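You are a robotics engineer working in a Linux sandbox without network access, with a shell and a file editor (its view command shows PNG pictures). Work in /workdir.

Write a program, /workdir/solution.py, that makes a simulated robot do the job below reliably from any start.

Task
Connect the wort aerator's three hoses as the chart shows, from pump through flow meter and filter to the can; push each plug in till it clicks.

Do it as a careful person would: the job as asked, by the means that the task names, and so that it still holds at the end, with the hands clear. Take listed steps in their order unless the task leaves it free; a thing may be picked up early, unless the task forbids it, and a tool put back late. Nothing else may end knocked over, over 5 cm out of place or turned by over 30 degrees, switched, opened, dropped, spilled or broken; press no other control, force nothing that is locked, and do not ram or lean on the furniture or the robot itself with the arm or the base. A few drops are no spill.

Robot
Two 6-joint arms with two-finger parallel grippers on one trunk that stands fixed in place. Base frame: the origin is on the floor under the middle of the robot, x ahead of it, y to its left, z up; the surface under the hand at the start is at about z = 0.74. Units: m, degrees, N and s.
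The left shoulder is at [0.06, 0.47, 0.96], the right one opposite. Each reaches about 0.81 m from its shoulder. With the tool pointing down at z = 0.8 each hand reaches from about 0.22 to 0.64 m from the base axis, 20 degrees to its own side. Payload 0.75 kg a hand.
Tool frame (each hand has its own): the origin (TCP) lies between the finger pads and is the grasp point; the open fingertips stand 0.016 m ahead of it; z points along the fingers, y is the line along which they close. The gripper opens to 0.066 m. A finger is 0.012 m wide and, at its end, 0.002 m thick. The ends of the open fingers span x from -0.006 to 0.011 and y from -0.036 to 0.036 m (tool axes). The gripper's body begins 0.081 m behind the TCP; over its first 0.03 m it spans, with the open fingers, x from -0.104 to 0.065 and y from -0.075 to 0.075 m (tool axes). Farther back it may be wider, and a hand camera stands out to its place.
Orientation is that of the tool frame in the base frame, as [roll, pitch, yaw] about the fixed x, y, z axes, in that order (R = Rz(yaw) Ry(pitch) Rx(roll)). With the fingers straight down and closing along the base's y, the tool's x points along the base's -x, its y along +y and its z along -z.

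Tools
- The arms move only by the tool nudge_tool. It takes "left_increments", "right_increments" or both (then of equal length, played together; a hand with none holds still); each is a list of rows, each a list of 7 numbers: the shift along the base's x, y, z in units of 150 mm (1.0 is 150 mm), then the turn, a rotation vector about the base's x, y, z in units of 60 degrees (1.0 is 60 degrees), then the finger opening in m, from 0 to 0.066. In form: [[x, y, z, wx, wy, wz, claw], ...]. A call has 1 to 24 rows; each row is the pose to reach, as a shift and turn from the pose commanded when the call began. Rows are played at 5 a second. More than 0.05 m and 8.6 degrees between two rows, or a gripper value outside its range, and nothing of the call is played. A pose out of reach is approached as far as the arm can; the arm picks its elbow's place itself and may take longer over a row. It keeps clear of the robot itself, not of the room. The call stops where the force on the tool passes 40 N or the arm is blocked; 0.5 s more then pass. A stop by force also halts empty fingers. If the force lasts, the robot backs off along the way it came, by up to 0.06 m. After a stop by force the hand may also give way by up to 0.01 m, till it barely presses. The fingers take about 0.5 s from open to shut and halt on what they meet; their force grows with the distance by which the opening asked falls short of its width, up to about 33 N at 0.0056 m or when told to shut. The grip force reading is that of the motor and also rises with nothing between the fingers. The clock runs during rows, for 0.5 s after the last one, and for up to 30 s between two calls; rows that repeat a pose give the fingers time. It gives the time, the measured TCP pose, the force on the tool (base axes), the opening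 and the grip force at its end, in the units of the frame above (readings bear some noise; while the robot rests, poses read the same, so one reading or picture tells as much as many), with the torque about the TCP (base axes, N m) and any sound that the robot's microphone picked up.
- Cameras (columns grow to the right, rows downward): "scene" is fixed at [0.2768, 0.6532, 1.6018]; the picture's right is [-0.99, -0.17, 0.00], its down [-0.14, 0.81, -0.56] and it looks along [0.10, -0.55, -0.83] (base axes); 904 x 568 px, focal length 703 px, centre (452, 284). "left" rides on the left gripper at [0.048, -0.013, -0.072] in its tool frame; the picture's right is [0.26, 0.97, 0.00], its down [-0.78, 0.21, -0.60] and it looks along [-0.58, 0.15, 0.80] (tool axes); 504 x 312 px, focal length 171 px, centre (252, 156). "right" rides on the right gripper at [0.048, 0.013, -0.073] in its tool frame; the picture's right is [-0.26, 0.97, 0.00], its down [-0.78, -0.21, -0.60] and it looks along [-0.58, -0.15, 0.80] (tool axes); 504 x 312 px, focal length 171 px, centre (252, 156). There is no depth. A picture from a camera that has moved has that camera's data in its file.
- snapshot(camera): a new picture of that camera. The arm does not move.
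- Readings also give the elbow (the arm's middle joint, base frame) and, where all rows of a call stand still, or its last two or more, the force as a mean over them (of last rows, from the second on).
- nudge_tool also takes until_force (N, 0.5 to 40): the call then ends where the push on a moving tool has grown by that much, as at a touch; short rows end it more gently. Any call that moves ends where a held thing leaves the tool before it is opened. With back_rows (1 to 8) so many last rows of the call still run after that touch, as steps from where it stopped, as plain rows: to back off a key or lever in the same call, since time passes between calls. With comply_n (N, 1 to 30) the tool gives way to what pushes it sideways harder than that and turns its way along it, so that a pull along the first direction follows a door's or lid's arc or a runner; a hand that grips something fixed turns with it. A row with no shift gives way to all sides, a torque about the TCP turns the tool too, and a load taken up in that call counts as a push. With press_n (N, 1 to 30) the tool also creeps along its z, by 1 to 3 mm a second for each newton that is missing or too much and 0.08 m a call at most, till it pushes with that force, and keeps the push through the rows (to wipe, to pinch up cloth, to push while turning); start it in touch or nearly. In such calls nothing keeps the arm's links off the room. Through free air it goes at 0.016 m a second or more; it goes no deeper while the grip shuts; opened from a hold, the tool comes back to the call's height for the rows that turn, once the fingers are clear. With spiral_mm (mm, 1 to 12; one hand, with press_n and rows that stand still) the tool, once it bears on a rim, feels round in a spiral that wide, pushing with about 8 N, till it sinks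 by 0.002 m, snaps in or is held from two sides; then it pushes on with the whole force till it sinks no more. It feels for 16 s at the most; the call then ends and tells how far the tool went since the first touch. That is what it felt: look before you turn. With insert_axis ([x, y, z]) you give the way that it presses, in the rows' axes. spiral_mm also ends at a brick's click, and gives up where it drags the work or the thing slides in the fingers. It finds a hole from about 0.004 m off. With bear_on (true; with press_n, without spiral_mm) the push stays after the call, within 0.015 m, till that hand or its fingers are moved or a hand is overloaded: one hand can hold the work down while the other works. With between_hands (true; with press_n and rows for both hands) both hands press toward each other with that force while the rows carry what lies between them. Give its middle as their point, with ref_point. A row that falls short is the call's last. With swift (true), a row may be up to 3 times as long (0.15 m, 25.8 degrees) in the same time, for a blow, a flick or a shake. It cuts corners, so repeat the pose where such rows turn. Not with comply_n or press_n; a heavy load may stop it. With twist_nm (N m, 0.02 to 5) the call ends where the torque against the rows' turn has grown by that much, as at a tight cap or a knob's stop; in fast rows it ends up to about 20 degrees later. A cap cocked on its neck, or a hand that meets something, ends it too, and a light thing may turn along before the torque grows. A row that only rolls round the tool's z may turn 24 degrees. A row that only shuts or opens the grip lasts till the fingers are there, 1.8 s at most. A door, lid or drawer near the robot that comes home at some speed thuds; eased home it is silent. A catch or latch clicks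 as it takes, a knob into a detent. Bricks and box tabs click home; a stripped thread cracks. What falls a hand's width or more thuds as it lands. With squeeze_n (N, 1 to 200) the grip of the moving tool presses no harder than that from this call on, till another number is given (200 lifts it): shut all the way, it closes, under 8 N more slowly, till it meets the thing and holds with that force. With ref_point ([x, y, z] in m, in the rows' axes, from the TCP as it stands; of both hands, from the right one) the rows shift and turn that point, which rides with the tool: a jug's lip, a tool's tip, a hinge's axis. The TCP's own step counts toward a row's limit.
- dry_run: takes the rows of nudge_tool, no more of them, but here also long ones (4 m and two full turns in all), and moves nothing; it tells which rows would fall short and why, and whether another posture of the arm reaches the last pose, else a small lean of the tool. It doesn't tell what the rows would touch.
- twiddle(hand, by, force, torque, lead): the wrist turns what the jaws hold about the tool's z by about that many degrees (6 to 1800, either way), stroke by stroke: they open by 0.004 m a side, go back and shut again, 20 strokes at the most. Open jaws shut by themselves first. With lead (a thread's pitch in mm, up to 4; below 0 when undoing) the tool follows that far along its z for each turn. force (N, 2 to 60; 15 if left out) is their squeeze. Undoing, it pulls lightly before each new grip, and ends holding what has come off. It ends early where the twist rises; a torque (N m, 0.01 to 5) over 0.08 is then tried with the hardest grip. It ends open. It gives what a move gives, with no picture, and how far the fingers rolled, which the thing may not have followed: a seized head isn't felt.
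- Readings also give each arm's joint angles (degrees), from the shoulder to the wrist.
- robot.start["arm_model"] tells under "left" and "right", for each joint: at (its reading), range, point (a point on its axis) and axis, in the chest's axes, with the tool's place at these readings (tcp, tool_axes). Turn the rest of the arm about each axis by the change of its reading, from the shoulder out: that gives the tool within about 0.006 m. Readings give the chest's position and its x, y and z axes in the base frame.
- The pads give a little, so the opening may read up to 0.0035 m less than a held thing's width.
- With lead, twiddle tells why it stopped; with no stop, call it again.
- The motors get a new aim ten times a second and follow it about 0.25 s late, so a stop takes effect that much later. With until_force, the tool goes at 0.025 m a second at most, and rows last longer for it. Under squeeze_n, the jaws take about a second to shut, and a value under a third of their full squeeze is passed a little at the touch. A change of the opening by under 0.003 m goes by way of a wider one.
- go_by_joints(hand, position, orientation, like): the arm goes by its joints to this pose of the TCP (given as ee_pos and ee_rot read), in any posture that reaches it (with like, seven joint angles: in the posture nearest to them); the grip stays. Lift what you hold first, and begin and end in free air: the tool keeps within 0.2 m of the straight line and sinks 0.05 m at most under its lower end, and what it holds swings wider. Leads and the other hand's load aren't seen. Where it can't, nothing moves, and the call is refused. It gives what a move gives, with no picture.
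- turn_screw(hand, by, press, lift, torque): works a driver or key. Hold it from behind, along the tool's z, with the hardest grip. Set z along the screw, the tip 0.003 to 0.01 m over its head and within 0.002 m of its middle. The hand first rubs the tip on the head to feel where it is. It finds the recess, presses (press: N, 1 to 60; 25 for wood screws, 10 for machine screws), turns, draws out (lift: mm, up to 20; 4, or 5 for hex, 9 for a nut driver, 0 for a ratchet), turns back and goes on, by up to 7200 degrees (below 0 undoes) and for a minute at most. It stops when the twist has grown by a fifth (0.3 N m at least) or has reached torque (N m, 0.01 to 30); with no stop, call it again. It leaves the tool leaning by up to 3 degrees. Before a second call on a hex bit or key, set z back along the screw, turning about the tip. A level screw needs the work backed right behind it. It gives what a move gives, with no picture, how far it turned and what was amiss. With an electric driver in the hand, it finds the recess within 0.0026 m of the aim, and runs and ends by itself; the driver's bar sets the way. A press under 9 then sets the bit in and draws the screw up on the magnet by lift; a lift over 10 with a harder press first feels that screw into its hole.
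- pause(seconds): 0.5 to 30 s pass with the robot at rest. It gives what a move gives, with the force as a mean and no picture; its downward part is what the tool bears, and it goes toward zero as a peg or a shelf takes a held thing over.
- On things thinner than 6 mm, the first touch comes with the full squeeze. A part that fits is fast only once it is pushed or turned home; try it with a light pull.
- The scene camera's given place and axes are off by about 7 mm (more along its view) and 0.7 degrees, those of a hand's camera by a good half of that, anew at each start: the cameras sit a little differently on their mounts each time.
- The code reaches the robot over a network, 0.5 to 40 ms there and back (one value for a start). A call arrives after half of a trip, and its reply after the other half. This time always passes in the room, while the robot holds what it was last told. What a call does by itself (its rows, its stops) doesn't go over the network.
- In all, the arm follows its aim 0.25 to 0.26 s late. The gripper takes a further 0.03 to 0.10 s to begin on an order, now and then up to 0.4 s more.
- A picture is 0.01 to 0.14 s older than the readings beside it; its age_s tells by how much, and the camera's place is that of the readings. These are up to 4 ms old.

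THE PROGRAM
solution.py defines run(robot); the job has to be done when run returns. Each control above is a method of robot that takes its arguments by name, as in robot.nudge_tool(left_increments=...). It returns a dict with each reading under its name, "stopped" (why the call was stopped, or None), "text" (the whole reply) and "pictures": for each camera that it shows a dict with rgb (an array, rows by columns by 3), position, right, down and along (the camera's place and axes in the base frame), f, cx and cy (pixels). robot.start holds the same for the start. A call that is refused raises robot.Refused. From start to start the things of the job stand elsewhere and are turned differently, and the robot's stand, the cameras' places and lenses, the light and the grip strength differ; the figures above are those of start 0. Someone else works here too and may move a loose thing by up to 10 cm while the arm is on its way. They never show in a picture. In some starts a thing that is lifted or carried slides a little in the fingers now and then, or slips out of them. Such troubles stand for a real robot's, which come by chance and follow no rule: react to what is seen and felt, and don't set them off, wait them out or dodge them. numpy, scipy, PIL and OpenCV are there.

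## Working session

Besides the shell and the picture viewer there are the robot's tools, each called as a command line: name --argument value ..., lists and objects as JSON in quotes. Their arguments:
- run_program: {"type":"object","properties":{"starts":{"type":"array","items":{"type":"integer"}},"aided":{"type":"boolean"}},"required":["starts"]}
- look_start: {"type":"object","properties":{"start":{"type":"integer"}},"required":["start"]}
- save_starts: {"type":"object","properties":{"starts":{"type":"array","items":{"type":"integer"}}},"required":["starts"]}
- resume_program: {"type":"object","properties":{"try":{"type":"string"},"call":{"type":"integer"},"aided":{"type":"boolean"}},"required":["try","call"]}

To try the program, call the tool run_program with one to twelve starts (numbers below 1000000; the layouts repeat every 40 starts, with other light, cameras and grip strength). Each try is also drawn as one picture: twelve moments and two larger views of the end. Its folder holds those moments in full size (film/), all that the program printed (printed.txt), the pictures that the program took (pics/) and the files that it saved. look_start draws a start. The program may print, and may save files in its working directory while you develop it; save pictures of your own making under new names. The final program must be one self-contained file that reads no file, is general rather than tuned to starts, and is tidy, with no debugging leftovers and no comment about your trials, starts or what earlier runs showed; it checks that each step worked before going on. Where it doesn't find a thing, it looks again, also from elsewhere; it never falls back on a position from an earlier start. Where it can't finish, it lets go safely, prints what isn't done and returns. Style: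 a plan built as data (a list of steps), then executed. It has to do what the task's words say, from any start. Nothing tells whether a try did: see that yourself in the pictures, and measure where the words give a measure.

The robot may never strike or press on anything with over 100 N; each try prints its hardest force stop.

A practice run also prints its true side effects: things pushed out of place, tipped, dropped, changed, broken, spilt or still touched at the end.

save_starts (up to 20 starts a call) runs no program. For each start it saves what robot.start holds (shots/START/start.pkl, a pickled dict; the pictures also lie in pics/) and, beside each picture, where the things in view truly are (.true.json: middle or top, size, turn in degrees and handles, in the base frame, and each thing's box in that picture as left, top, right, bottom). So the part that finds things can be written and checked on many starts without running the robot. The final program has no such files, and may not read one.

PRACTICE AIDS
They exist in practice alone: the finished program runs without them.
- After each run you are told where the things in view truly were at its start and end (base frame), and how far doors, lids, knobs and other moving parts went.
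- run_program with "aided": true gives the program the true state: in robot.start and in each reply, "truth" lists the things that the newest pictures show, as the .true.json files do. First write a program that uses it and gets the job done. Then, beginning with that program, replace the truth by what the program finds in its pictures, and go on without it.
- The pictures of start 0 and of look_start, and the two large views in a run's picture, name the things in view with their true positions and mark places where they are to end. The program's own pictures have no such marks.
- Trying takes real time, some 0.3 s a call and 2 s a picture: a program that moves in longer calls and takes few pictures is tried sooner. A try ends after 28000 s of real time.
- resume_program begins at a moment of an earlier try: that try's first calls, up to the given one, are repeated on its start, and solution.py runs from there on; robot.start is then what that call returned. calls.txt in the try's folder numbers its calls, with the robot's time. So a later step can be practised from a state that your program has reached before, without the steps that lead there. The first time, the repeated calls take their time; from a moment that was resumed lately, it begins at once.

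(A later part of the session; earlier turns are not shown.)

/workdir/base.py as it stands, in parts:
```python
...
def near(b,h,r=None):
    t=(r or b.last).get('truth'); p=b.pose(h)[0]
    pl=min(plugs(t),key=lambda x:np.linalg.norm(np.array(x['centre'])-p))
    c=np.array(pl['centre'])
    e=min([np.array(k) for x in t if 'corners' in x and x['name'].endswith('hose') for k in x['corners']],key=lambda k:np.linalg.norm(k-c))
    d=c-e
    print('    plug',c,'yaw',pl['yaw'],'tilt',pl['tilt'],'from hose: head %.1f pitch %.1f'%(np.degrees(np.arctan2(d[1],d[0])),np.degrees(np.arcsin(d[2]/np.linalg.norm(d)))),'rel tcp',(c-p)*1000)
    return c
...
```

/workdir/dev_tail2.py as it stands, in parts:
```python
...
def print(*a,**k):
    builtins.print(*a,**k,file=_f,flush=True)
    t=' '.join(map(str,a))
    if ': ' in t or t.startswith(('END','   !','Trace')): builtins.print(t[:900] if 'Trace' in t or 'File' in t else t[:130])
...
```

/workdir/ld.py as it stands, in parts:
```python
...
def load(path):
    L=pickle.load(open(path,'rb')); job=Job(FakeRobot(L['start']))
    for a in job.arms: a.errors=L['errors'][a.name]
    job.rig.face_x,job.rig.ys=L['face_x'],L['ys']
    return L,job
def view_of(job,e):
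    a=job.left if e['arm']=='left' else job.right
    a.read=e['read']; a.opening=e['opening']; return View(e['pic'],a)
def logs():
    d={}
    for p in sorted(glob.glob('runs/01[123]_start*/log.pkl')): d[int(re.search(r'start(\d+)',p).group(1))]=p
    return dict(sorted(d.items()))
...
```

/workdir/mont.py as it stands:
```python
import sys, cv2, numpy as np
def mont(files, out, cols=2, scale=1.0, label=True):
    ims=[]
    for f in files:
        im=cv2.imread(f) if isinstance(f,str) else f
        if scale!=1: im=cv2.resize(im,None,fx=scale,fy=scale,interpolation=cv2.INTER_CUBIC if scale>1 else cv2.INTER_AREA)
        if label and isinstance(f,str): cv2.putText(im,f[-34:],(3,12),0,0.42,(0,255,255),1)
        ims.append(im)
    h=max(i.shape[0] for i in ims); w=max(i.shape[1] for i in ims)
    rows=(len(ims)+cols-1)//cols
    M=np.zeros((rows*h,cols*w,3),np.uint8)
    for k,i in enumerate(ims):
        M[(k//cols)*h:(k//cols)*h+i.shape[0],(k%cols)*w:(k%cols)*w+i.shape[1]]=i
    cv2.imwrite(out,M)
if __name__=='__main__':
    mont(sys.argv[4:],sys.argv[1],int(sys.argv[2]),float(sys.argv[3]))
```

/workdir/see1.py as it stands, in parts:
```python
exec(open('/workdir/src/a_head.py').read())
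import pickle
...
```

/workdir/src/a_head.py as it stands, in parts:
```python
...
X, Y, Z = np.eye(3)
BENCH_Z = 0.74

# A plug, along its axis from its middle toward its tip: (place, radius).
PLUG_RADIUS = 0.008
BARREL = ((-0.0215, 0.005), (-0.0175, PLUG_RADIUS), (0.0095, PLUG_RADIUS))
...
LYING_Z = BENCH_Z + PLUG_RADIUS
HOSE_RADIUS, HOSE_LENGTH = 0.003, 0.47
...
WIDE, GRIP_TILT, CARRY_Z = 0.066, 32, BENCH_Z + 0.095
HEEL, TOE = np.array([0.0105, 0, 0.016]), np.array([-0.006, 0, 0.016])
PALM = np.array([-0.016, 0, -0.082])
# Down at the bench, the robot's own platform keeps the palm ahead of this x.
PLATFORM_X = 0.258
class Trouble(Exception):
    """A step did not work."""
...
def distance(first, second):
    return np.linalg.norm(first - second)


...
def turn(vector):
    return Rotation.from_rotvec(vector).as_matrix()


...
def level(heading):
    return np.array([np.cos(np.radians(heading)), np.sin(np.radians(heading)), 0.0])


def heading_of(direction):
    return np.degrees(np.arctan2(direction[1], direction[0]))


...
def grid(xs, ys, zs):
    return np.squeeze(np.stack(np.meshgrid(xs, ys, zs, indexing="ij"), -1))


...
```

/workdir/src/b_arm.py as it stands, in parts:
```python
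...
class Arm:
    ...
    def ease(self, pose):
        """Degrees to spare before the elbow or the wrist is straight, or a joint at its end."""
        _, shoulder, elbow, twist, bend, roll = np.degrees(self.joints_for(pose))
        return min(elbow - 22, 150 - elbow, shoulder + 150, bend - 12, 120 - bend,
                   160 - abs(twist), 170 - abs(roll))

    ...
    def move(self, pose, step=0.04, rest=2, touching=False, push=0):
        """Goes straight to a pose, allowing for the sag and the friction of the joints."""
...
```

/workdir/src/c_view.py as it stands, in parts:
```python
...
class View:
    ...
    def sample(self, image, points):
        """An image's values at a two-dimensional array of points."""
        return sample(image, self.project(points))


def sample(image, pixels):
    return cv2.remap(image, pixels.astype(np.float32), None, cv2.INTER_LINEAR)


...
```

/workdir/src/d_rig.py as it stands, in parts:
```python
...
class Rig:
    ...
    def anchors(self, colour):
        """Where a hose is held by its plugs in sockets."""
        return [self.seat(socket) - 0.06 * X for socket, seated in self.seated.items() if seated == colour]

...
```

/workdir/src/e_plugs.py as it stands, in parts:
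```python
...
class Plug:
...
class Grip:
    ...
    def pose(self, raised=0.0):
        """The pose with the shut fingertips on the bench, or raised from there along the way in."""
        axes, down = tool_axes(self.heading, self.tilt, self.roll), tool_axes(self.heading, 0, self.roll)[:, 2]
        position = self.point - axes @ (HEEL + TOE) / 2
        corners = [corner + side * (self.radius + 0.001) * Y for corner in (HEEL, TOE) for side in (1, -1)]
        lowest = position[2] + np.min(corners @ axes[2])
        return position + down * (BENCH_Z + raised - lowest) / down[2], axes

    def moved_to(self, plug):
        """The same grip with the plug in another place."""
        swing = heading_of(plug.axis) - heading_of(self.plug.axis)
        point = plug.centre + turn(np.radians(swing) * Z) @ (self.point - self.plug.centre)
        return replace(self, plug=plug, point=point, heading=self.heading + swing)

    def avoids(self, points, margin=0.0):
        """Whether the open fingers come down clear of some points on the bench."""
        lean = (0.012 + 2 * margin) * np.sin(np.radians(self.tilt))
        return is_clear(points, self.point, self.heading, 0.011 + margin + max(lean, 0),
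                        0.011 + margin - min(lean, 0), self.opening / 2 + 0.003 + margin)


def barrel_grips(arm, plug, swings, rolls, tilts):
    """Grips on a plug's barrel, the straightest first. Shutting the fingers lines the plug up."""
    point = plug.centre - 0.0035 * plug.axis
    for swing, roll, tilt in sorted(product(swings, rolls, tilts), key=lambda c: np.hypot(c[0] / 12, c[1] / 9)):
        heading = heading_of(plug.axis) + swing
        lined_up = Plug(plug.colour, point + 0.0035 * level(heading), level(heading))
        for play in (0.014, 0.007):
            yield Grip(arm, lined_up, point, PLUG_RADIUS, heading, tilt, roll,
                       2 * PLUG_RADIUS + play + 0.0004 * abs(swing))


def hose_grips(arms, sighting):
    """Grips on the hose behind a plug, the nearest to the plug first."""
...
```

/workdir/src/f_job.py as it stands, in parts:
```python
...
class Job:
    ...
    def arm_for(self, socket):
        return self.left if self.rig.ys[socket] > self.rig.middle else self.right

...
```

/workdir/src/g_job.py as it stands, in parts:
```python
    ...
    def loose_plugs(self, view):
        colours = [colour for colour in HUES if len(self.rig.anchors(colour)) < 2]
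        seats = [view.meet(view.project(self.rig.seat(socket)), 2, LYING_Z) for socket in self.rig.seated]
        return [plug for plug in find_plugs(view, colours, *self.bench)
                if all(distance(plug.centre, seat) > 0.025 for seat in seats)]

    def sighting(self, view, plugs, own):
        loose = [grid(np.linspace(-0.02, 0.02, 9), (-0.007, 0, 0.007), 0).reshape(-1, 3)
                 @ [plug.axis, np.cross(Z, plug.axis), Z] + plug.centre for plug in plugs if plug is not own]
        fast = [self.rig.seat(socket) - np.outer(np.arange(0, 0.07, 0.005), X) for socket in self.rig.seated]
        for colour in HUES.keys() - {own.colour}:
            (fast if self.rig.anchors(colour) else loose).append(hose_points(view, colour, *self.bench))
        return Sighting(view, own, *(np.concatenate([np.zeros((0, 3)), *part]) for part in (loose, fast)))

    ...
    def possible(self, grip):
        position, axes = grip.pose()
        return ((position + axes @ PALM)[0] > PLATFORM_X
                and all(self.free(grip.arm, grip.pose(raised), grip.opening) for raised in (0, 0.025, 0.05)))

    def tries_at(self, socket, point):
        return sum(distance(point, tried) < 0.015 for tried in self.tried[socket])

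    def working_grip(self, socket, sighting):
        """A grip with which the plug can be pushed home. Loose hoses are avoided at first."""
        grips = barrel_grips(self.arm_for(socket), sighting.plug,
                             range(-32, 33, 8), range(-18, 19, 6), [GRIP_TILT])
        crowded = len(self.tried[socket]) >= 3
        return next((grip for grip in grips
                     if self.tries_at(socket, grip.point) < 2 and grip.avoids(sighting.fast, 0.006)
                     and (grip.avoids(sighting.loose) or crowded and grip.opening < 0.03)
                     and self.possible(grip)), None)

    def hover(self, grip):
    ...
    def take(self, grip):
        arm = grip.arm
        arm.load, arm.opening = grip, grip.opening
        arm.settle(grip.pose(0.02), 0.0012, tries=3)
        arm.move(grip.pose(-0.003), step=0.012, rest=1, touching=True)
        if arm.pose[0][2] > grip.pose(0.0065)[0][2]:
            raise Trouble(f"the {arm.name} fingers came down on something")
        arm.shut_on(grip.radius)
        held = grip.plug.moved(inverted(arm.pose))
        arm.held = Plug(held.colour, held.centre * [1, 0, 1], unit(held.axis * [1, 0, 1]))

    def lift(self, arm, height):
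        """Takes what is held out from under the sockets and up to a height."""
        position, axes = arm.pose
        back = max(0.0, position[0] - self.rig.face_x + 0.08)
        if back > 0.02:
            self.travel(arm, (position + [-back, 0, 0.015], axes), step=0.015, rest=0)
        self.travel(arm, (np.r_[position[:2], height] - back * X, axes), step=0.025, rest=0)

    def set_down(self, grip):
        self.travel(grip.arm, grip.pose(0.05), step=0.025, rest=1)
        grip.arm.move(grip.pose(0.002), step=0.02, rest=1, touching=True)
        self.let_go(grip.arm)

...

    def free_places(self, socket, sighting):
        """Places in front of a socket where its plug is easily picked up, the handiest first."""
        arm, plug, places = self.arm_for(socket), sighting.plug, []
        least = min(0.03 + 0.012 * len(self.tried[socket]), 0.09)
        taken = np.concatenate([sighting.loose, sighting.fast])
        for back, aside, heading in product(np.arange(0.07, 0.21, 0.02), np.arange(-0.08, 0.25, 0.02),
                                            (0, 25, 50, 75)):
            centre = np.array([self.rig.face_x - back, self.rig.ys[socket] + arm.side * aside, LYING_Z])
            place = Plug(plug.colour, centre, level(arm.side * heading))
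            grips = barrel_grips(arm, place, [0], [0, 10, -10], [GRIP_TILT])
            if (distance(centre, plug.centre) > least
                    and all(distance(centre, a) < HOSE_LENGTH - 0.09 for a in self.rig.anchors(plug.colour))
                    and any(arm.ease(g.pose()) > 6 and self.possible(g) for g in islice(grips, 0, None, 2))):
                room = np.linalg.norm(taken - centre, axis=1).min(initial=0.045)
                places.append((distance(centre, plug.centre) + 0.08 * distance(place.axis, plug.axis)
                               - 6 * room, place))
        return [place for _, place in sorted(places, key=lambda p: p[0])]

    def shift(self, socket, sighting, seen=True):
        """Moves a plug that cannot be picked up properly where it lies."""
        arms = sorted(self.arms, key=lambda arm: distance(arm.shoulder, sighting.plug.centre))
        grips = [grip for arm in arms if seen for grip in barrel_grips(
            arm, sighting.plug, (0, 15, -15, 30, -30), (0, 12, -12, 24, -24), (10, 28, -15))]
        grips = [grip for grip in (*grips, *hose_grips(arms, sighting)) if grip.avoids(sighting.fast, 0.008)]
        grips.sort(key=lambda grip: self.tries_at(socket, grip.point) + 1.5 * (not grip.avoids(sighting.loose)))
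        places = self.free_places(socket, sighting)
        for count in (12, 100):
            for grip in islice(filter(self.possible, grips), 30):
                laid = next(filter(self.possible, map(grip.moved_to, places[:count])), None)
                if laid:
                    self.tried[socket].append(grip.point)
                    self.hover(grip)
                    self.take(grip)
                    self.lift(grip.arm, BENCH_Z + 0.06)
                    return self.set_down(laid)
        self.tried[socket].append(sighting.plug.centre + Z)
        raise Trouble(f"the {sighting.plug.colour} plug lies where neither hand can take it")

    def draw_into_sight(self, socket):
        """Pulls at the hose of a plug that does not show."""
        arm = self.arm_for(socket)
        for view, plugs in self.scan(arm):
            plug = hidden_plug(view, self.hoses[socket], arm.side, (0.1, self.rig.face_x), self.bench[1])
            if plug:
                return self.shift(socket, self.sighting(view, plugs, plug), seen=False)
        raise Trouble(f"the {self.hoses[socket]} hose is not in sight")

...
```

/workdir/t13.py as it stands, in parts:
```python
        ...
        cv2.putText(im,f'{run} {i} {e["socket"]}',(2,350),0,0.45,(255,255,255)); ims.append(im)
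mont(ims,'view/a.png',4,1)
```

```bash
cd /workdir && python - <<'E'
from ld import *
for s,p in logs().items():
    L=pickle.load(open(p,'rb')); seen={}
    for tr in [L['start']['truth']]+[e['truth'] for e in L['log']]:
        for t in tr or []:
            if not t['name'].endswith(('hose','plug')): seen[t['name']]=t
    y0=L['ys']['pump OUT']; fx=L['face_x']
    print(s,'fx %.2f y0 %.2f'%(fx,y0),[(n,np.round(np.array(t.get('centre',t.get('top')))-[fx,y0,0.74],2).tolist(),t.get('size')) for n,t in seen.items() if 'chart' not in n])
E
cut -c1-160 runs/025_start11/dev.txt | grep -v -E 'before|f1.5|held|gap'
```

```text
0 fx 0.52 y0 0.32 [('gasket ring', [-0.03, 0.38, 0.02], [0.045, 0.045, 0.005])]
1 fx 0.52 y0 0.37 []
2 fx 0.51 y0 0.27 [('funnel lid', [-0.16, 0.43, 0.01], [0.056, 0.056, 0.025])]
3 fx 0.56 y0 0.32 [('gasket ring', [-0.02, 0.38, 0.02], [0.045, 0.045, 0.005])]
4 fx 0.56 y0 0.17 [('funnel lid', [-0.16, 0.43, 0.01], [0.056, 0.056, 0.025]), ('gasket ring', [-0.03, 0.38, 0.02], [0.045, 0.045, 0.005]), ('sintered disc', [0.04, 0.38, 0.02], [0.035, 0.035, 0.008]), ('drying board', [0.01, 0.42, 0.01], [0.16, 0.14, 0.013])]
5 fx 0.46 y0 0.37 [('gasket ring', [-0.03, 0.38, 0.02], [0.045, 0.045, 0.005])]
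6 fx 0.56 y0 0.37 []
7 fx 0.56 y0 0.37 [('gasket ring', [-0.03, 0.38, 0.02], [0.045, 0.045, 0.005])]
8 fx 0.56 y0 0.32 []
9 fx 0.47 y0 0.37 []
10 fx 0.46 y0 0.22 [('gasket ring', [-0.03, 0.38, 0.02], [0.045, 0.045, 0.005]), ('sintered disc', [0.04, 0.38, 0.02], [0.035, 0.035, 0.008]), ('funnel lid', [-0.16, 0.43, 0.01], [0.056, 0.056, 0.025])]
11 fx 0.51 y0 0.27 [('funnel lid', [-0.16, 0.43, 0.01], [0.056, 0.056, 0.025])]
12 fx 0.57 y0 0.32 []
13 fx 0.56 y0 0.22 [('funnel lid', [-0.16, 0.43, 0.01], [0.056, 0.056, 0.025]), ('gasket ring', [-0.03, 0.38, 0.02], [0.045, 0.045, 0.005])]
14 fx 0.52 y0 0.27 []
15 fx 0.56 y0 0.32 [('gasket ring', [-0.02, 0.38, 0.02], [0.045, 0.045, 0.005])]
16 fx 0.51 y0 0.27 [('funnel lid', [-0.15, 0.43, 0.01], [0.056, 0.056, 0.025])]
17 fx 0.52 y0 0.17 [('funnel lid', [-0.16, 0.43, 0.01], [0.056, 0.056, 0.025]), ('gasket ring', [-0.03, 0.38, 0.02], [0.045, 0.045, 0.005])]
18 fx 0.57 y0 0.32 []
19 fx 0.56 y0 0.22 [('funnel lid', [-0.16, 0.43, 0.01], [0.056, 0.056, 0.025])]
pump OUT red t=55
  take t=72 left r8 [-35.7 -42.3] h71 t32 r0 o33 off [ 2.4 -2.6  1.8] w 14.5
  pushed  t=92 model [ 2.9  1.8 -0.7] true [-0.  0.  0.] tilt 90 head -2 ['snap']
meter IN red t=98
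  shift: t=104 meter IN [-151.2 -457.6] h-97 True
  take t=119 right r3 [-138.6 -338.7] h-91 t10 r0 o24 off [2.5 2.4 3.5] w 4.4
  set down [-207.6 -238.3] h-45
  shift: t=135 meter IN [-158.8 -418.9] h-77 True
  take t=148 right r3 [-166.1 -379.7] h-83 t10 r0 o24 off [ 2.1 -0.6  0.4] w 3.7
  set down [-138.8 -330.3] h-81
  take t=175 right r8 [-113.1 -407.3] h-68 t32 r0 o30 off [0.5 2.  0.3] w 14.6
  pushed  t=192 model [ 0.3 -1.1 -0.7] true [-0.  0.  0.] tilt 91 head 2 ['snap']
meter OUT yellow t=199
  take t=220 right r8 [ -72.8 -363.6] h-75 t32 r12 o26 off [3.  1.4 0.6] w 14.5
  pushed  t=238 model [ 0.4 -1.1 -0.6] true [-0.  0.  0.] tilt 90 head 2 ['snap']
filter IN yellow t=244
   ! 263.3 left None stopped in row 1 (left hand): force at 40 N o0
  take t=265 left r8 [-155.    54.3] h90 t32 r0 o30 off [-2.9 -0.1  3.7] w 14.7
  pushed  t=283 model [ 1.7  0.8 -1. ] true [-1. -0.  0.] tilt 90 head 0 ['snap']
filter OUT blue t=289
  shift: t=294 filter OUT [-143.5  -66.4] h80 True
  take t=307 left r3 [-201.6 -254.9] h79 t10 r0 o24 off [-4.9 -0.3  4.4] w 4.0
  set down [-245.4 -216.9] h73
  shift: t=321 filter OUT [-140.3  -61.6] h81 True
   ! 333.1 left None stopped in row 1 (left hand): force at 40 N o0
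  take t=335 left r3 [-202.9 -200.6] h15 t10 r0 o24 off [ 0.3 -0.2  4.4] w 3.5
  set down [-226.5 -146.5] h10
  shift: t=348 filter OUT [-130.1  -69.3] h78 True
  take t=359 left r3 [-202.3 -177.2] h24 t10 r0 o24 off [-2.   1.1  4. ] w 3.1
  set down [-207.7 -118.6] h21
  shift: t=373 filter OUT [-143.2 -112. ] h56 True
  take t=383 left r3 [-217.9 -171.7] h16 t10 r0 o24 off [0.3 0.7 4.6] w 3.5
  set down [-230.7  -85.9] h10
  shift: t=396 filter OUT [-148.  -148.1] h-20 True
   ! 406.9 left None stopped in row 1 (left hand): force at 40 N o0
  take t=408 left r3 [-205.5 -131.2] h-14 t10 r0 o24 off [-0.4 -2.9  4.7] w 3.5
  set down [-249.8  -78.1] h5
  take t=431 left r8 [-195.3  -65.3] h7 t32 r0 o30 off [ 1.1 -2.2  3.8] w 14.4
  pushed  t=449 model [ 3.6  1.2 -1.2] true [-0. -0.  0.] tilt 91 head -2 ['snap']
can AIR blue t=457
  take t=475 right r8 [-212.1 -436. ] h-38 t32 r0 o30 off [0.6 2.  0.3] w 14.5
  pushed  t=491 model [-0.  -1.6 -0.6] true [-0.  0.  0.] tilt 90 head 2 ['snap']
pump OUT red t=498
meter IN red t=505
meter OUT yellow t=512
filter IN yellow t=514
filter OUT blue t=522
can AIR blue t=523
All six plugs are home.
END t=534 6 pics 63 cpu 56
```

```bash
cd /workdir && cat > t15.py <<'E'
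# ortho view of scan pictures: t15.py RUN socket
from ld import *
import sys
ims=[]
for spec in sys.argv[1:]:
    run,sock=spec.split(':'); L,job=load('runs/'+run+'/log.pkl'); fx=job.rig.face_x; y0=job.rig.ys['pump OUT']
    for i,e in enumerate(L['log']):
        if e['tag']=='' and e['socket']==sock.replace('_',' '):
            v=view_of(job,e); job.rig.seated=e['seated']; st=0.0018
            pts=grid(np.arange(fx+0.06,fx-0.33,-st),np.arange(y0+0.22,y0-0.66,-st),0.745)
            im=np.ascontiguousarray(np.uint8(v.sample(v.rgb,pts))[...,::-1]); P=lambda p:(int((y0+0.22-p[1])/st),int((fx+0.06-p[0])/st))
            for q in job.loose_plugs(v): cv2.line(im,P(q.centre),P(q.centre+0.035*q.axis),(255,0,255),1)
            cv2.putText(im,f"{run} {i} {e['socket']}",(5,210),0,0.45,(255,255,255)); ims.append(im)
mont(ims[:15],'view/a.png',3,1)
E
python t15.py 025_start11:meter_IN 025_start11:filter_OUT
```

```text
(no output)
```

View /workdir/view/a.png

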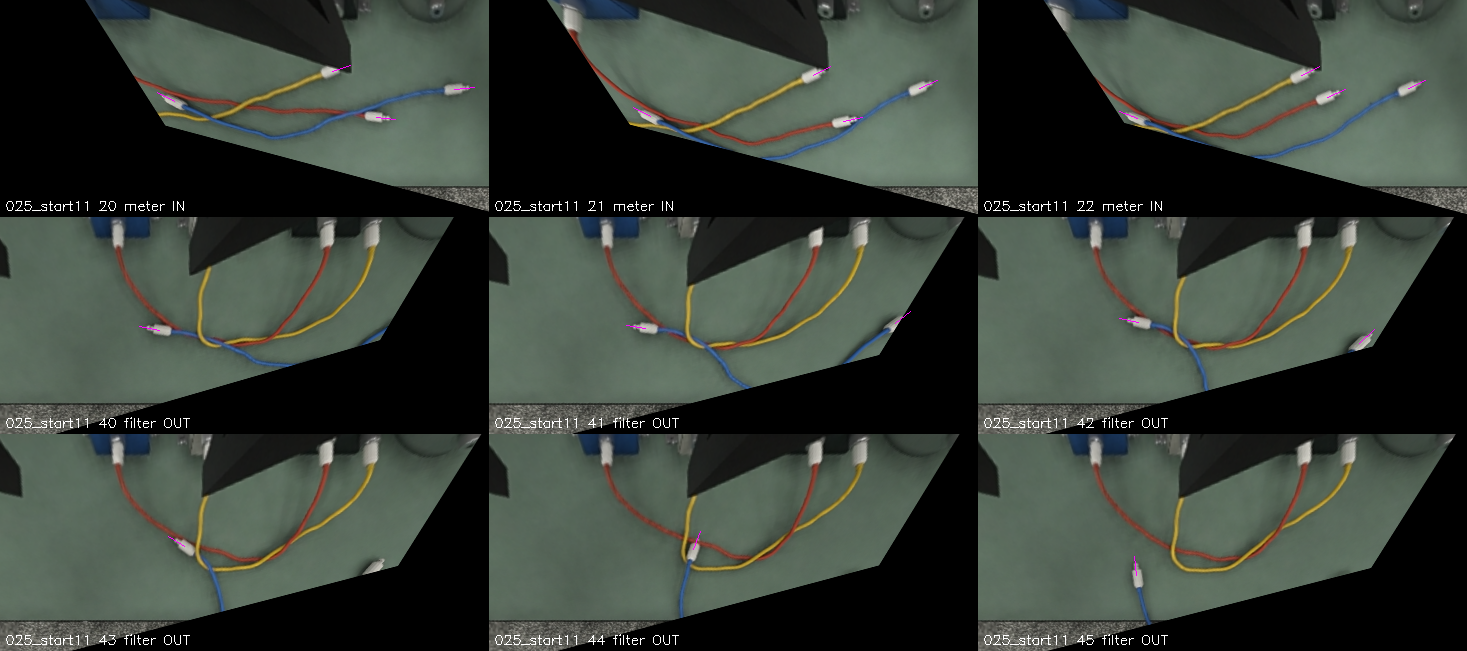

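```bash
cd /workdir && python - <<'E'
s=open('src/a_head.py').read()
s=s.replace("""PALM = np.array([-0.016, 0, -0.082])
""","""FINGERTIP, PALM = np.array([0.002, 0, 0.0195]), np.array([-0.016, 0, -0.082])
""")
s=s.replace("""BENCH_Z = 0.74
""","""BENCH_Z = 0.74
# Nothing is laid down farther from the sockets than this, for the bench's edge is near.
BENCH_DEPTH = 0.22
""")
open('src/a_head.py','w').write(s)
s=open('src/e_plugs.py').read()
s=s.replace("""        corners = [corner + side * (self.radius + 0.001) * Y for corner in (HEEL, TOE) for side in (1, -1)]
""","""        corners = [corner + side * (self.radius + 0.001) * Y
                   for corner in (HEEL, FINGERTIP, TOE) for side in (1, -1)]
""")
s=s.replace('''def barrel_grips(arm, plug, swings, rolls, tilts):
    """Grips on a plug's barrel, the straightest first. Shutting the fingers lines the plug up."""
    point = plug.centre - 0.0035 * plug.axis''','''def barrel_grips(arm, plug, swings, rolls, tilts, along=-0.0035):
    """Grips on a plug's barrel, the straightest first. Shutting the fingers lines the plug up."""
    point = plug.centre + along * plug.axis''').replace("point + 0.0035 * level(heading)","point - along * level(heading)")
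s=s.replace('''    def moved_to(self, plug):
        """The same grip with the plug in another place."""
        swing = heading_of(plug.axis) - heading_of(self.plug.axis)
        point = plug.centre + turn(np.radians(swing) * Z) @ (self.point - self.plug.centre)
        return replace(self, plug=plug, point=point, heading=self.heading + swing)
''','''    def moves(self, places):
        """The same grip with the plug at other places; from far along the hose it can only pull."""
        lead = self.point - self.plug.centre
        if np.linalg.norm(lead) < 0.09:
            for place in places:
                swing = heading_of(place.axis) - heading_of(self.plug.axis)
                yield replace(self, plug=place, point=place.centre + turn(np.radians(swing) * Z) @ lead,
                              heading=self.heading + swing)
        for swing in (0, 25, -25, 50, -50) if self.radius == HOSE_RADIUS else ():
            yield replace(self, point=self.point + 0.08 * level(heading_of(lead) + swing))
''')
open('src/e_plugs.py','w').write(s)
s=open('src/g_job.py').read()
s=s.replace("grip.avoids(sighting.fast, 0.006)","grip.avoids(sighting.fast, 0.005)")
s=s.replace('''        arm.move(grip.pose(-0.003), step=0.012, rest=1, touching=True)
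        if arm.pose[0][2] > grip.pose(0.0065)[0][2]:
            raise Trouble(f"the {arm.name} fingers came down on something")
''','''        arm.move(grip.pose(), step=0.012, rest=1, touching=True)
        above = arm.pose[0][2] - grip.pose()[0][2]
        if above > 0.0065:
            raise Trouble(f"the {arm.name} fingers came down on something")
        if above > 0.001:
            arm.move(grip.pose(above), rest=1, touching=True)
''')
s=s.replace("grip.arm.move(grip.pose(0.002), step=0.02, rest=1, touching=True)","grip.arm.move(grip.pose(0.004), step=0.02, rest=1, touching=True)")
old=s[s.index("    def free_places("):s.index("    def draw_into_sight(")]
new='''    def free_places(self, socket, sighting):
        """Places in front of a socket where its plug is easily picked up, the handiest first."""
        arm, plug, places = self.arm_for(socket), sighting.plug, []
        least = min(0.03 + 0.012 * len(self.tried[socket]), 0.09)
        taken = np.concatenate([sighting.loose, sighting.fast])
        for back, aside, heading in product(np.arange(0.07, 0.2, 0.02), np.arange(-0.08, 0.23, 0.02),
                                            (0, 25, 50, 75)):
            centre = np.array([self.rig.face_x - back, self.rig.ys[socket] + arm.side * aside, LYING_Z])
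            place = Plug(plug.colour, centre, level(arm.side * heading))
            grips = islice(barrel_grips(arm, place, [0], [0, 10, -10], [GRIP_TILT]), 0, None, 2)
            if (distance(centre, plug.centre) > least and back + 0.08 * place.axis[0] < BENCH_DEPTH
                    and all(distance(centre, a) < HOSE_LENGTH - 0.09 for a in self.rig.anchors(plug.colour))
                    and any(arm.ease(grip.pose()) > 6 and self.possible(grip) for grip in grips)):
                room = np.linalg.norm(taken - centre + 0.01 * place.axis, axis=1).min(initial=0.045)
                way = distance(centre, plug.centre) + 0.08 * distance(place.axis, plug.axis)
                places.append((way - 6 * room, place))
        return [place for _, place in sorted(places, key=lambda p: p[0])]

    def rough_grips(self, socket, sighting, seen):
        """Any grips on a plug or on its hose that will do to move it, the most promising first."""
        def drawbacks(grip):
            return (self.tries_at(socket, grip.point) + 12 * distance(grip.point, sighting.plug.centre)
                    + 0.5 * (not grip.avoids(sighting.fast, 0.008)) + 1.2 * (not grip.avoids(sighting.loose)))

        arms = sorted(self.arms, key=lambda arm: distance(arm.shoulder, sighting.plug.centre))
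        grips = list(hose_grips(arms, sighting))
        for arm, along in product(arms, (-0.0035, 0.005) if seen else ()):
            grips += barrel_grips(arm, sighting.plug, (0, 15, -15, 30, -30), (0, 12, -12, 24, -24),
                                  (10, 28, -15), along)
        return sorted((grip for grip in grips if grip.avoids(sighting.fast, 0.002)), key=drawbacks)

    def shift(self, socket, sighting, seen=True):
        """Moves a plug that cannot be picked up properly where it lies."""
        grips, places = self.rough_grips(socket, sighting, seen), self.free_places(socket, sighting)
        for count in (12, 100):
            for grip in islice(filter(self.possible, grips), 30):
                for laid in grip.moves(places[:count]):
                    if laid.point[0] > min(self.rig.face_x - BENCH_DEPTH, grip.point[0]) and self.possible(laid):
                        self.tried[socket].append(grip.point)
                        self.hover(grip)
                        self.take(grip)
                        self.lift(grip.arm, BENCH_Z + 0.06)
                        return self.set_down(laid)
        self.tried[socket].append(sighting.plug.centre + Z)
        raise Trouble(f"the {sighting.plug.colour} plug lies where neither hand can take it")

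'''
s=s.replace(old,new); open('src/g_job.py','w').write(s)
E
sh build.sh
```

```text
(no output)
```

run_program --starts '[51,15,16,17,18,19,45,46]' --aided true

```text
start 51: the program ran to its end; ended at 483 s after 322 calls; force stops 0; side effects: none; picture: runs/026_start51/film.png
truly, at the start (base frame, m): yellow hose middle [0.398, 0.137, 0.745]; hose plug middle [0.369, 0.395, 0.748], turned 9.0 degrees; hose plug middle [0.46, -0.115, 0.748], turned -170.0 degrees; red hose middle [0.408, -0.021, 0.744]; hose plug middle [0.48, 0.23, 0.748], turned 169.0 degrees; hose plug middle [0.357, -0.278, 0.748], turned -9.0 degrees; blue hose middle [0.368, -0.077, 0.746]; hose plug middle [0.409, 0.166, 0.748], turned -41.0 degrees; hose plug middle [0.414, -0.328, 0.748], turned 2.0 degrees
truly, at the end (base frame, m): yellow hose middle [0.401, -0.006, 0.761]; hose plug middle [0.506, 0.125, 0.79], turned -88.0 degrees; hose plug middle [0.506, -0.13, 0.79], turned -99.0 degrees; red hose middle [0.395, 0.105, 0.762]; hose plug middle [0.506, 0.27, 0.79], turned 87.0 degrees; hose plug middle [0.506, -0.06, 0.79], turned 91.0 degrees; blue hose middle [0.402, -0.108, 0.765]; hose plug middle [0.505, 0.055, 0.79], turned -89.0 degrees; hose plug middle [0.507, -0.29, 0.79], turned -91.0 degrees
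  shift: t=99 meter IN [-149.7 -459.1] h-96 True
  shift: t=126 meter IN [-105.3 -369.5] h-73 True
  shift: t=153 meter IN [-161.  -332.2] h-53 True
  shift: t=339 filter OUT [-153.8  -69.2] h95 True
END t=483 6 pics 66 cpu 27

start 15: the program ran to its end; ended at 353 s after 236 calls; force stops 0; side effects: none; picture: runs/026_start15/film.png
truly, at the start (base frame, m): yellow hose middle [0.367, 0.17, 0.744]; hose plug middle [0.422, 0.425, 0.748], turned 170.0 degrees; hose plug middle [0.335, -0.09, 0.748], turned -9.0 degrees; red hose middle [0.54, 0.015, 0.744]; hose plug middle [0.557, 0.276, 0.748], turned 178.0 degrees; hose plug middle [0.544, -0.247, 0.748], turned -1.0 degrees; blue hose middle [0.47, -0.016, 0.744]; hose plug middle [0.49, 0.245, 0.748], turned 177.0 degrees; hose plug middle [0.473, -0.278, 0.748], turned -2.0 degrees
truly, at the end (base frame, m): yellow hose middle [0.448, -0.065, 0.769]; hose plug middle [0.556, 0.105, 0.79], turned 81.0 degrees; hose plug middle [0.556, -0.24, 0.79], turned -92.0 degrees; red hose middle [0.444, 0.157, 0.765]; hose plug middle [0.555, 0.32, 0.79], turned 87.0 degrees; hose plug middle [0.556, -0.01, 0.79], turned -101.0 degrees; blue hose middle [0.433, 0.044, 0.76]; hose plug middle [0.556, 0.175, 0.79], turned 10.0 degrees; hose plug middle [0.556, -0.08, 0.79], turned 116.0 degrees
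END t=353 6 pics 56 cpu 20

start 16: the program ran to its end; ended at 400 s after 270 calls; force stops 0; side effects: none; picture: runs/026_start16/film.png
truly, at the start (base frame, m): yellow hose middle [0.33, 0.081, 0.744]; hose plug middle [0.384, 0.337, 0.748], turned 170.0 degrees; hose plug middle [0.3, -0.179, 0.748], turned -8.0 degrees; red hose middle [0.446, 0.07, 0.744]; hose plug middle [0.459, 0.331, 0.748], turned 179.0 degrees; hose plug middle [0.455, -0.192, 0.748], turned 0.0 degrees; blue hose middle [0.488, -0.021, 0.744]; hose plug middle [0.508, 0.24, 0.748], turned 177.0 degrees; hose plug middle [0.491, -0.283, 0.748], turned -2.0 degrees
truly, at the end (base frame, m): yellow hose middle [0.397, -0.114, 0.768]; hose plug middle [0.506, 0.055, 0.79], turned 47.0 degrees; hose plug middle [0.506, -0.29, 0.789], turned -99.0 degrees; red hose middle [0.383, -0.004, 0.761]; hose plug middle [0.506, 0.125, 0.79], turned -116.0 degrees; hose plug middle [0.506, -0.13, 0.79], turned 94.0 degrees; blue hose middle [0.394, 0.099, 0.765]; hose plug middle [0.506, 0.27, 0.79], turned 90.0 degrees; hose plug middle [0.506, -0.06, 0.79], turned -90.0 degrees
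  shift: t=102 meter IN [ -44.7 -419.2] h-63 True
  shift: t=219 filter IN [-58.8  28.7] h75 True
END t=400 6 pics 58 cpu 23

start 17: the program ran to its end; ended at 352 s after 240 calls; force stops 0; side effects: none; picture: runs/026_start17/film.png
truly, at the start (base frame, m): yellow hose middle [0.269, 0.018, 0.744]; hose plug middle [0.269, 0.28, 0.748], turned -178.0 degrees; hose plug middle [0.293, -0.242, 0.748], turned 4.0 degrees; red hose middle [0.329, -0.004, 0.744]; hose plug middle [0.342, 0.257, 0.748], turned 179.0 degrees; hose plug middle [0.339, -0.266, 0.748], turned 1.0 degrees; blue hose middle [0.446, -0.022, 0.744]; hose plug middle [0.449, 0.239, 0.748], turned -179.0 degrees; hose plug middle [0.466, -0.283, 0.748], turned 2.0 degrees; hose chart middle [0.785, -0.083, 0.898], turned -94.0 degrees
truly, at the end (base frame, m): yellow hose middle [0.398, -0.217, 0.769]; hose plug middle [0.506, -0.045, 0.79], turned -82.0 degrees; hose plug middle [0.506, -0.39, 0.79], turned -77.0 degrees; red hose middle [0.382, -0.103, 0.761]; hose plug middle [0.506, 0.025, 0.789], turned -78.0 degrees; hose plug middle [0.506, -0.23, 0.79], turned 91.0 degrees; blue hose middle [0.396, 0.005, 0.762]; hose plug middle [0.506, 0.17, 0.79], turned 59.0 degrees; hose plug middle [0.506, -0.16, 0.79], turned -93.0 degrees; funnel lid middle [0.355, 0.6, 0.752], turned -90.0 degrees; gasket ring middle [0.485, 0.548, 0.755], turned -90.0 degrees
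END t=352 6 pics 56 cpu 19

start 18: the program ran to its end; ended at 389 s after 253 calls; force stops 0; side effects: none; picture: runs/026_start18/film.png
truly, at the start (base frame, m): yellow hose middle [0.335, 0.069, 0.744]; hose plug middle [0.335, 0.331, 0.748], turned -178.0 degrees; hose plug middle [0.358, -0.191, 0.748], turned 3.0 degrees; red hose middle [0.513, 0.132, 0.744]; hose plug middle [0.536, 0.392, 0.748], turned 177.0 degrees; hose plug middle [0.512, -0.13, 0.748], turned -2.0 degrees; blue hose middle [0.458, 0.055, 0.744]; hose plug middle [0.491, 0.314, 0.748], turned 175.0 degrees; hose plug middle [0.448, -0.207, 0.748], turned -4.0 degrees
truly, at the end (base frame, m): yellow hose middle [0.448, -0.065, 0.768]; hose plug middle [0.556, 0.105, 0.79], turned 69.0 degrees; hose plug middle [0.556, -0.24, 0.79], turned -91.0 degrees; red hose middle [0.444, 0.158, 0.765]; hose plug middle [0.556, 0.32, 0.79], turned 88.0 degrees; hose plug middle [0.556, -0.01, 0.789], turned -176.0 degrees; blue hose middle [0.433, 0.045, 0.76]; hose plug middle [0.556, 0.175, 0.79], turned -84.0 degrees; hose plug middle [0.556, -0.08, 0.79], turned 115.0 degrees
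  shift: t=199 filter IN [-90.9  -2.4] h92 True
END t=389 6 pics 58 cpu 21

start 19: the program ran to its end; ended at 375 s after 251 calls; force stops 0; side effects: none; picture: runs/026_start19/film.png
truly, at the start (base frame, m): yellow hose middle [0.428, 0.081, 0.744]; hose plug middle [0.394, 0.338, 0.748], turned 175.0 degrees; hose plug middle [0.483, -0.17, 0.748], turned -1.0 degrees; red hose middle [0.345, 0.002, 0.746]; hose plug middle [0.437, 0.241, 0.748], turned 172.0 degrees; hose plug middle [0.343, -0.248, 0.748], turned 17.0 degrees; blue hose middle [0.421, -0.067, 0.746]; hose plug middle [0.449, 0.192, 0.748], turned -3.0 degrees; hose plug middle [0.418, -0.328, 0.748], turned -4.0 degrees
truly, at the end (base frame, m): yellow hose middle [0.466, 0.02, 0.769]; hose plug middle [0.556, 0.22, 0.79], turned 89.0 degrees; hose plug middle [0.556, -0.11, 0.79], turned 98.0 degrees; red hose middle [0.47, -0.133, 0.774]; hose plug middle [0.556, 0.005, 0.79], turned 83.0 degrees; hose plug middle [0.556, -0.34, 0.79], turned -95.0 degrees; blue hose middle [0.443, -0.085, 0.761]; hose plug middle [0.556, 0.075, 0.79], turned -84.0 degrees; hose plug middle [0.556, -0.18, 0.79], turned 95.0 degrees
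  shift: t=189 filter IN [-121.1  -26.9] h78 True
END t=375 6 pics 57 cpu 21

start 45: the program ran to its end; ended at 397 s after 263 calls; force stops 0; side effects: none; picture: runs/026_start45/film.png
truly, at the start (base frame, m): yellow hose middle [0.27, 0.187, 0.745]; hose plug middle [0.292, 0.448, 0.748], turned -2.0 degrees; hose plug middle [0.268, -0.074, 0.748], turned -175.0 degrees; red hose middle [0.385, 0.219, 0.744]; hose plug middle [0.409, 0.48, 0.748], turned 176.0 degrees; hose plug middle [0.383, -0.043, 0.748], turned -2.0 degrees; blue hose middle [0.271, 0.068, 0.744]; hose plug middle [0.223, 0.324, 0.748], turned -168.0 degrees; hose plug middle [0.344, -0.182, 0.748], turned 11.0 degrees
truly, at the end (base frame, m): yellow hose middle [0.352, -0.004, 0.768]; hose plug middle [0.456, 0.155, 0.79], turned 97.0 degrees; hose plug middle [0.456, -0.19, 0.79], turned -90.0 degrees; red hose middle [0.346, 0.206, 0.761]; hose plug middle [0.456, 0.37, 0.79], turned 87.0 degrees; hose plug middle [0.456, 0.04, 0.789], turned 114.0 degrees; blue hose middle [0.344, 0.061, 0.763]; hose plug middle [0.455, 0.225, 0.79], turned 86.0 degrees; hose plug middle [0.456, -0.03, 0.79], turned 100.0 degrees
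  shift: t=182 filter IN [-246.   -30.8] h89 True
  shift: t=293 can AIR [-250.  -425.8] h-137 True
END t=397 6 pics 58 cpu 22

start 46: the program ran to its end; ended at 623 s after 392 calls; force stops 0; side effects: none; picture: runs/026_start46/film.png
truly, at the start (base frame, m): yellow hose middle [0.427, 0.235, 0.744]; hose plug middle [0.451, 0.495, 0.748], turned 176.0 degrees; hose plug middle [0.426, -0.027, 0.748], turned -2.0 degrees; red hose middle [0.485, 0.118, 0.744]; hose plug middle [0.462, 0.378, 0.748], turned -173.0 degrees; hose plug middle [0.53, -0.14, 0.748], turned 8.0 degrees; blue hose middle [0.564, 0.137, 0.744]; hose plug middle [0.562, 0.399, 0.748], turned -178.0 degrees; hose plug middle [0.59, -0.124, 0.748], turned 3.0 degrees
truly, at the end (base frame, m): yellow hose middle [0.447, -0.015, 0.769]; hose plug middle [0.556, 0.155, 0.79], turned 75.0 degrees; hose plug middle [0.556, -0.19, 0.79], turned -92.0 degrees; red hose middle [0.433, 0.092, 0.76]; hose plug middle [0.556, 0.225, 0.79], turned 83.0 degrees; hose plug middle [0.556, -0.03, 0.79], turned 95.0 degrees; blue hose middle [0.444, 0.201, 0.765]; hose plug middle [0.556, 0.37, 0.79], turned 90.0 degrees; hose plug middle [0.556, 0.04, 0.79], turned -91.0 degrees
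  shift: t=59 pump OUT [-3.5 27.5] h91 True
  shift: t=141 meter IN [   5.6 -402.5] h-68 True
plug into meter IN: the right fingers shut on 0.0 mm
  shift: t=168 meter IN [   5.3 -402.4] h-69 True
plug into meter IN: the blue plug is no longer where it was
plug into meter IN: the right fingers came down on something
  shift: t=230 meter IN [-103.  -384.3] h-52 True
  shift: t=259 meter IN [-160.1 -323.5] h-64 True
  push_on: t=327 meter IN 1.9
  shift: t=403 filter IN [-101.5    1.9] h100 True
  shift: t=520 can AIR [-145.1 -404.2] h-96 True
END t=623 6 pics 71 cpu 36
```

```bash
cd /workdir && cat > st.py <<'E'
import sys,glob,re,numpy as np
G=[];H=[];B=[];SN=[];miss=0;ok=0
for p in sorted(sum((glob.glob('runs/'+a+'/dev.txt') for a in sys.argv[1:]),[])):
    t=open(p).read()
    G+=[(float(a),*map(int,b.split())) for a,b in re.findall(r'gap (-?[\d.]+) \[([^\]]*)\]',t)]
    H+=[(*map(float,a.split()),float(b),*map(int,c.split())) for a,b,c in re.findall(r'held \[([^\]]*)\] pitch (-?[\d.]+) \[([^\]]*)\]',t)]
    for m in re.finditer(r'before  t=(\d+) model \[([^\]]*)\] true \[([^\]]*)\] tilt (\S+)[^\n]*\n([^\n]*)',t):
        s='snap' in m.group(5).split('pushed')[0]; ok+=s; miss+=not s
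        B.append([*(np.array(m.group(3).split(),float)-np.array(m.group(2).split(),float)),float(m.group(4))-90])
        if s: SN.append(float(re.findall(r' f([\d.]+)',m.group(5))[-1]))
        else: print(p[5:-8],re.sub(r' +',' ',m.group(0).replace('\n',' '))[:210])
np.set_printoptions(precision=1,suppress=True,linewidth=150)
for n,E in (('gap',G),('held',H),('true-model',B)):
    E=np.array(E)
    if len(E): print(n,len(E),'med',np.median(E,0),'sd',E.std(0),'min',E.min(0),'max',E.max(0))
print('ok',ok,'miss',miss,'snap at',np.unique(SN,return_counts=True))
E
python st.py '02[56]*'; sed -n '/^meter IN/,/^meter OUT/p' runs/026_start46/dev.txt | cut -c1-200 | head -32;  python t15.py 026_start46:meter_IN 026_start51:meter_IN
```

```text
026_start46 before t=310 model [-22.2 1.3 -0.4] true [-22. 0. 0.] tilt 94 head -2 f1.5 [-9.2 0.8 -1. ] f3 [-6.9 0.6 -1.3] f4.5 [-4.7 0.7 -1.5] f6 [-2.9 1.3 -2.1] f7.5 [-1.6 1.1 -2. ] pushed t=319 model [-1.4 1.4 -2.6] true
026_start51 before t=284 model [-21.4 -0.1 -0.2] true [-22. -1. 0.] tilt 90 head 0 f1.5 [-11.4 -2.5 -1.9] f3 [-11.2 -2.7 -1.3] held [-0.6 0. 0.2] pitch -0.6 [55 53 45 47 62]
026_start51 before t=296 model [-21.3 0.4 1. ] true [-22. -1. 2.] tilt 90 head -2 f1.5 [-11.9 -2. -0.8] f3 [-11.6 -2. -0.7] held [ 0. -0. 0.2] pitch 0.4 [56 54 47 44 61]
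026_start51 before t=308 model [-21.4 -1.7 0.3] true [-22. -3. 1.] tilt 88 head -2 f1.5 [-11.9 -1.5 -2.9] f3 [-11.7 -1.9 -2.6] held [ 0.2 -0. -0.2] pitch -2.4 [56 54 47 45 64]
gap 169 med [ 0. 48. 49. 58. 62.] sd [0.8 4.9 4.8 2.4 3.4] min [-2. 40. 38. 51. 51.] max [ 2.3 56.  53.  64.  70. ]
held 87 med [ 0.8  0.   0.2  0.4 48.  50.  48.  44.  62. ] sd [1.3 0.4 1.  1.1 5.7 5.  4.1 4.2 2.3] min [-4.3 -2.5 -2.  -3.  38.  39.  43.  34.  57. ] max [ 5.4  0.6  5.9  3.9 58.  56.  68.  53.  67. ]
true-model 87 med [-0.6 -0.3  0.2  0. ] sd [0.9 0.7 0.5 0.9] min [-3.7 -1.4 -1.4 -2. ] max [1.1 2.4 1.5 4. ]
ok 83 miss 4 snap at (array([3. , 4.5, 6. , 7.5]), array([ 1, 55, 24,  3]))
meter IN blue t=132
  shift: t=141 meter IN [   5.6 -402.5] h-68 True
  take t=153 right r3 [  -7.9 -365. ] h-53 t10 r36 o24 off [-2.7 -2.3  4.8] w 0.0
plug into meter IN: the right fingers shut on 0.0 mm
  shift: t=168 meter IN [   5.3 -402.4] h-69 True
  take t=182 right r3 [ -16.3 -346.6] h-82 t-15 r24 o24 off [-0.2 -1.   3.7] w 4.6
  set down [-144.1 -344.4] h-38
plug into meter IN: the blue plug is no longer where it was
  take t=222 right r8 [-102.2 -384.5] h-43 t32 r12 o33 off [1.3 0.2 6.5] w 33.0
plug into meter IN: the right fingers came down on something
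  shift: t=230 meter IN [-103.  -384.3] h-52 True
  take t=244 right r3 [-167.8 -284.1] h-59 t-15 r24 o24 off [-1.1 -1.6  1.9] w 4.2
  set down [-211.2 -217. ] h-59
  shift: t=259 meter IN [-160.1 -323.5] h-64 True
  take t=272 left r3 [-185.4 -269.2] h-61 t10 r0 o24 off [-0.3 -0.5  0.1] w 3.7
  set down [-123.6 -343.2] h-22
  take t=300 right r8 [ -65.  -372.4] h-27 t32 r12 o29 off [-0.  -0.4  2.4] w 14.5
  held [-4.3 -2.5  5.9] pitch 2.7 [41 46 49 51 66]
  before  t=310 model [-22.2   1.3  -0.4] true [-22.   0.   0.] tilt 94 head -2 
   f1.5 [-9.2  0.8 -1. ]   f3 [-6.9  0.6 -1.3]   f4.5 [-4.7  0.7 -1.5]   f6 [-2.9  1.3 -2.1]   f7.5 [-1.6  1.1 -2. ]  pushed  t=319 model [-1.4  1.4 -2.6] true [-2.  0. -2.] tilt 96 head -2 []
  gap 1.9 [42 39 56 60]
  push_on: t=327 meter IN 1.9
   f1.5 [-1.8  0.3 -0.8]   f3 [-1.7  0.4 -1.1]   f4.5 [-0.5  0.6 -1.1] snap
  pushed  t=344 model [-0.4  0.6 -1. ] true [0. 0. 0.] tilt 90 head 2 ['snap']
  gap 0.7 [41 41 57 62]
meter OUT red t=351
meter IN blue t=591
  gap 0.3 [42 40 58 63]
meter OUT red t=600
```

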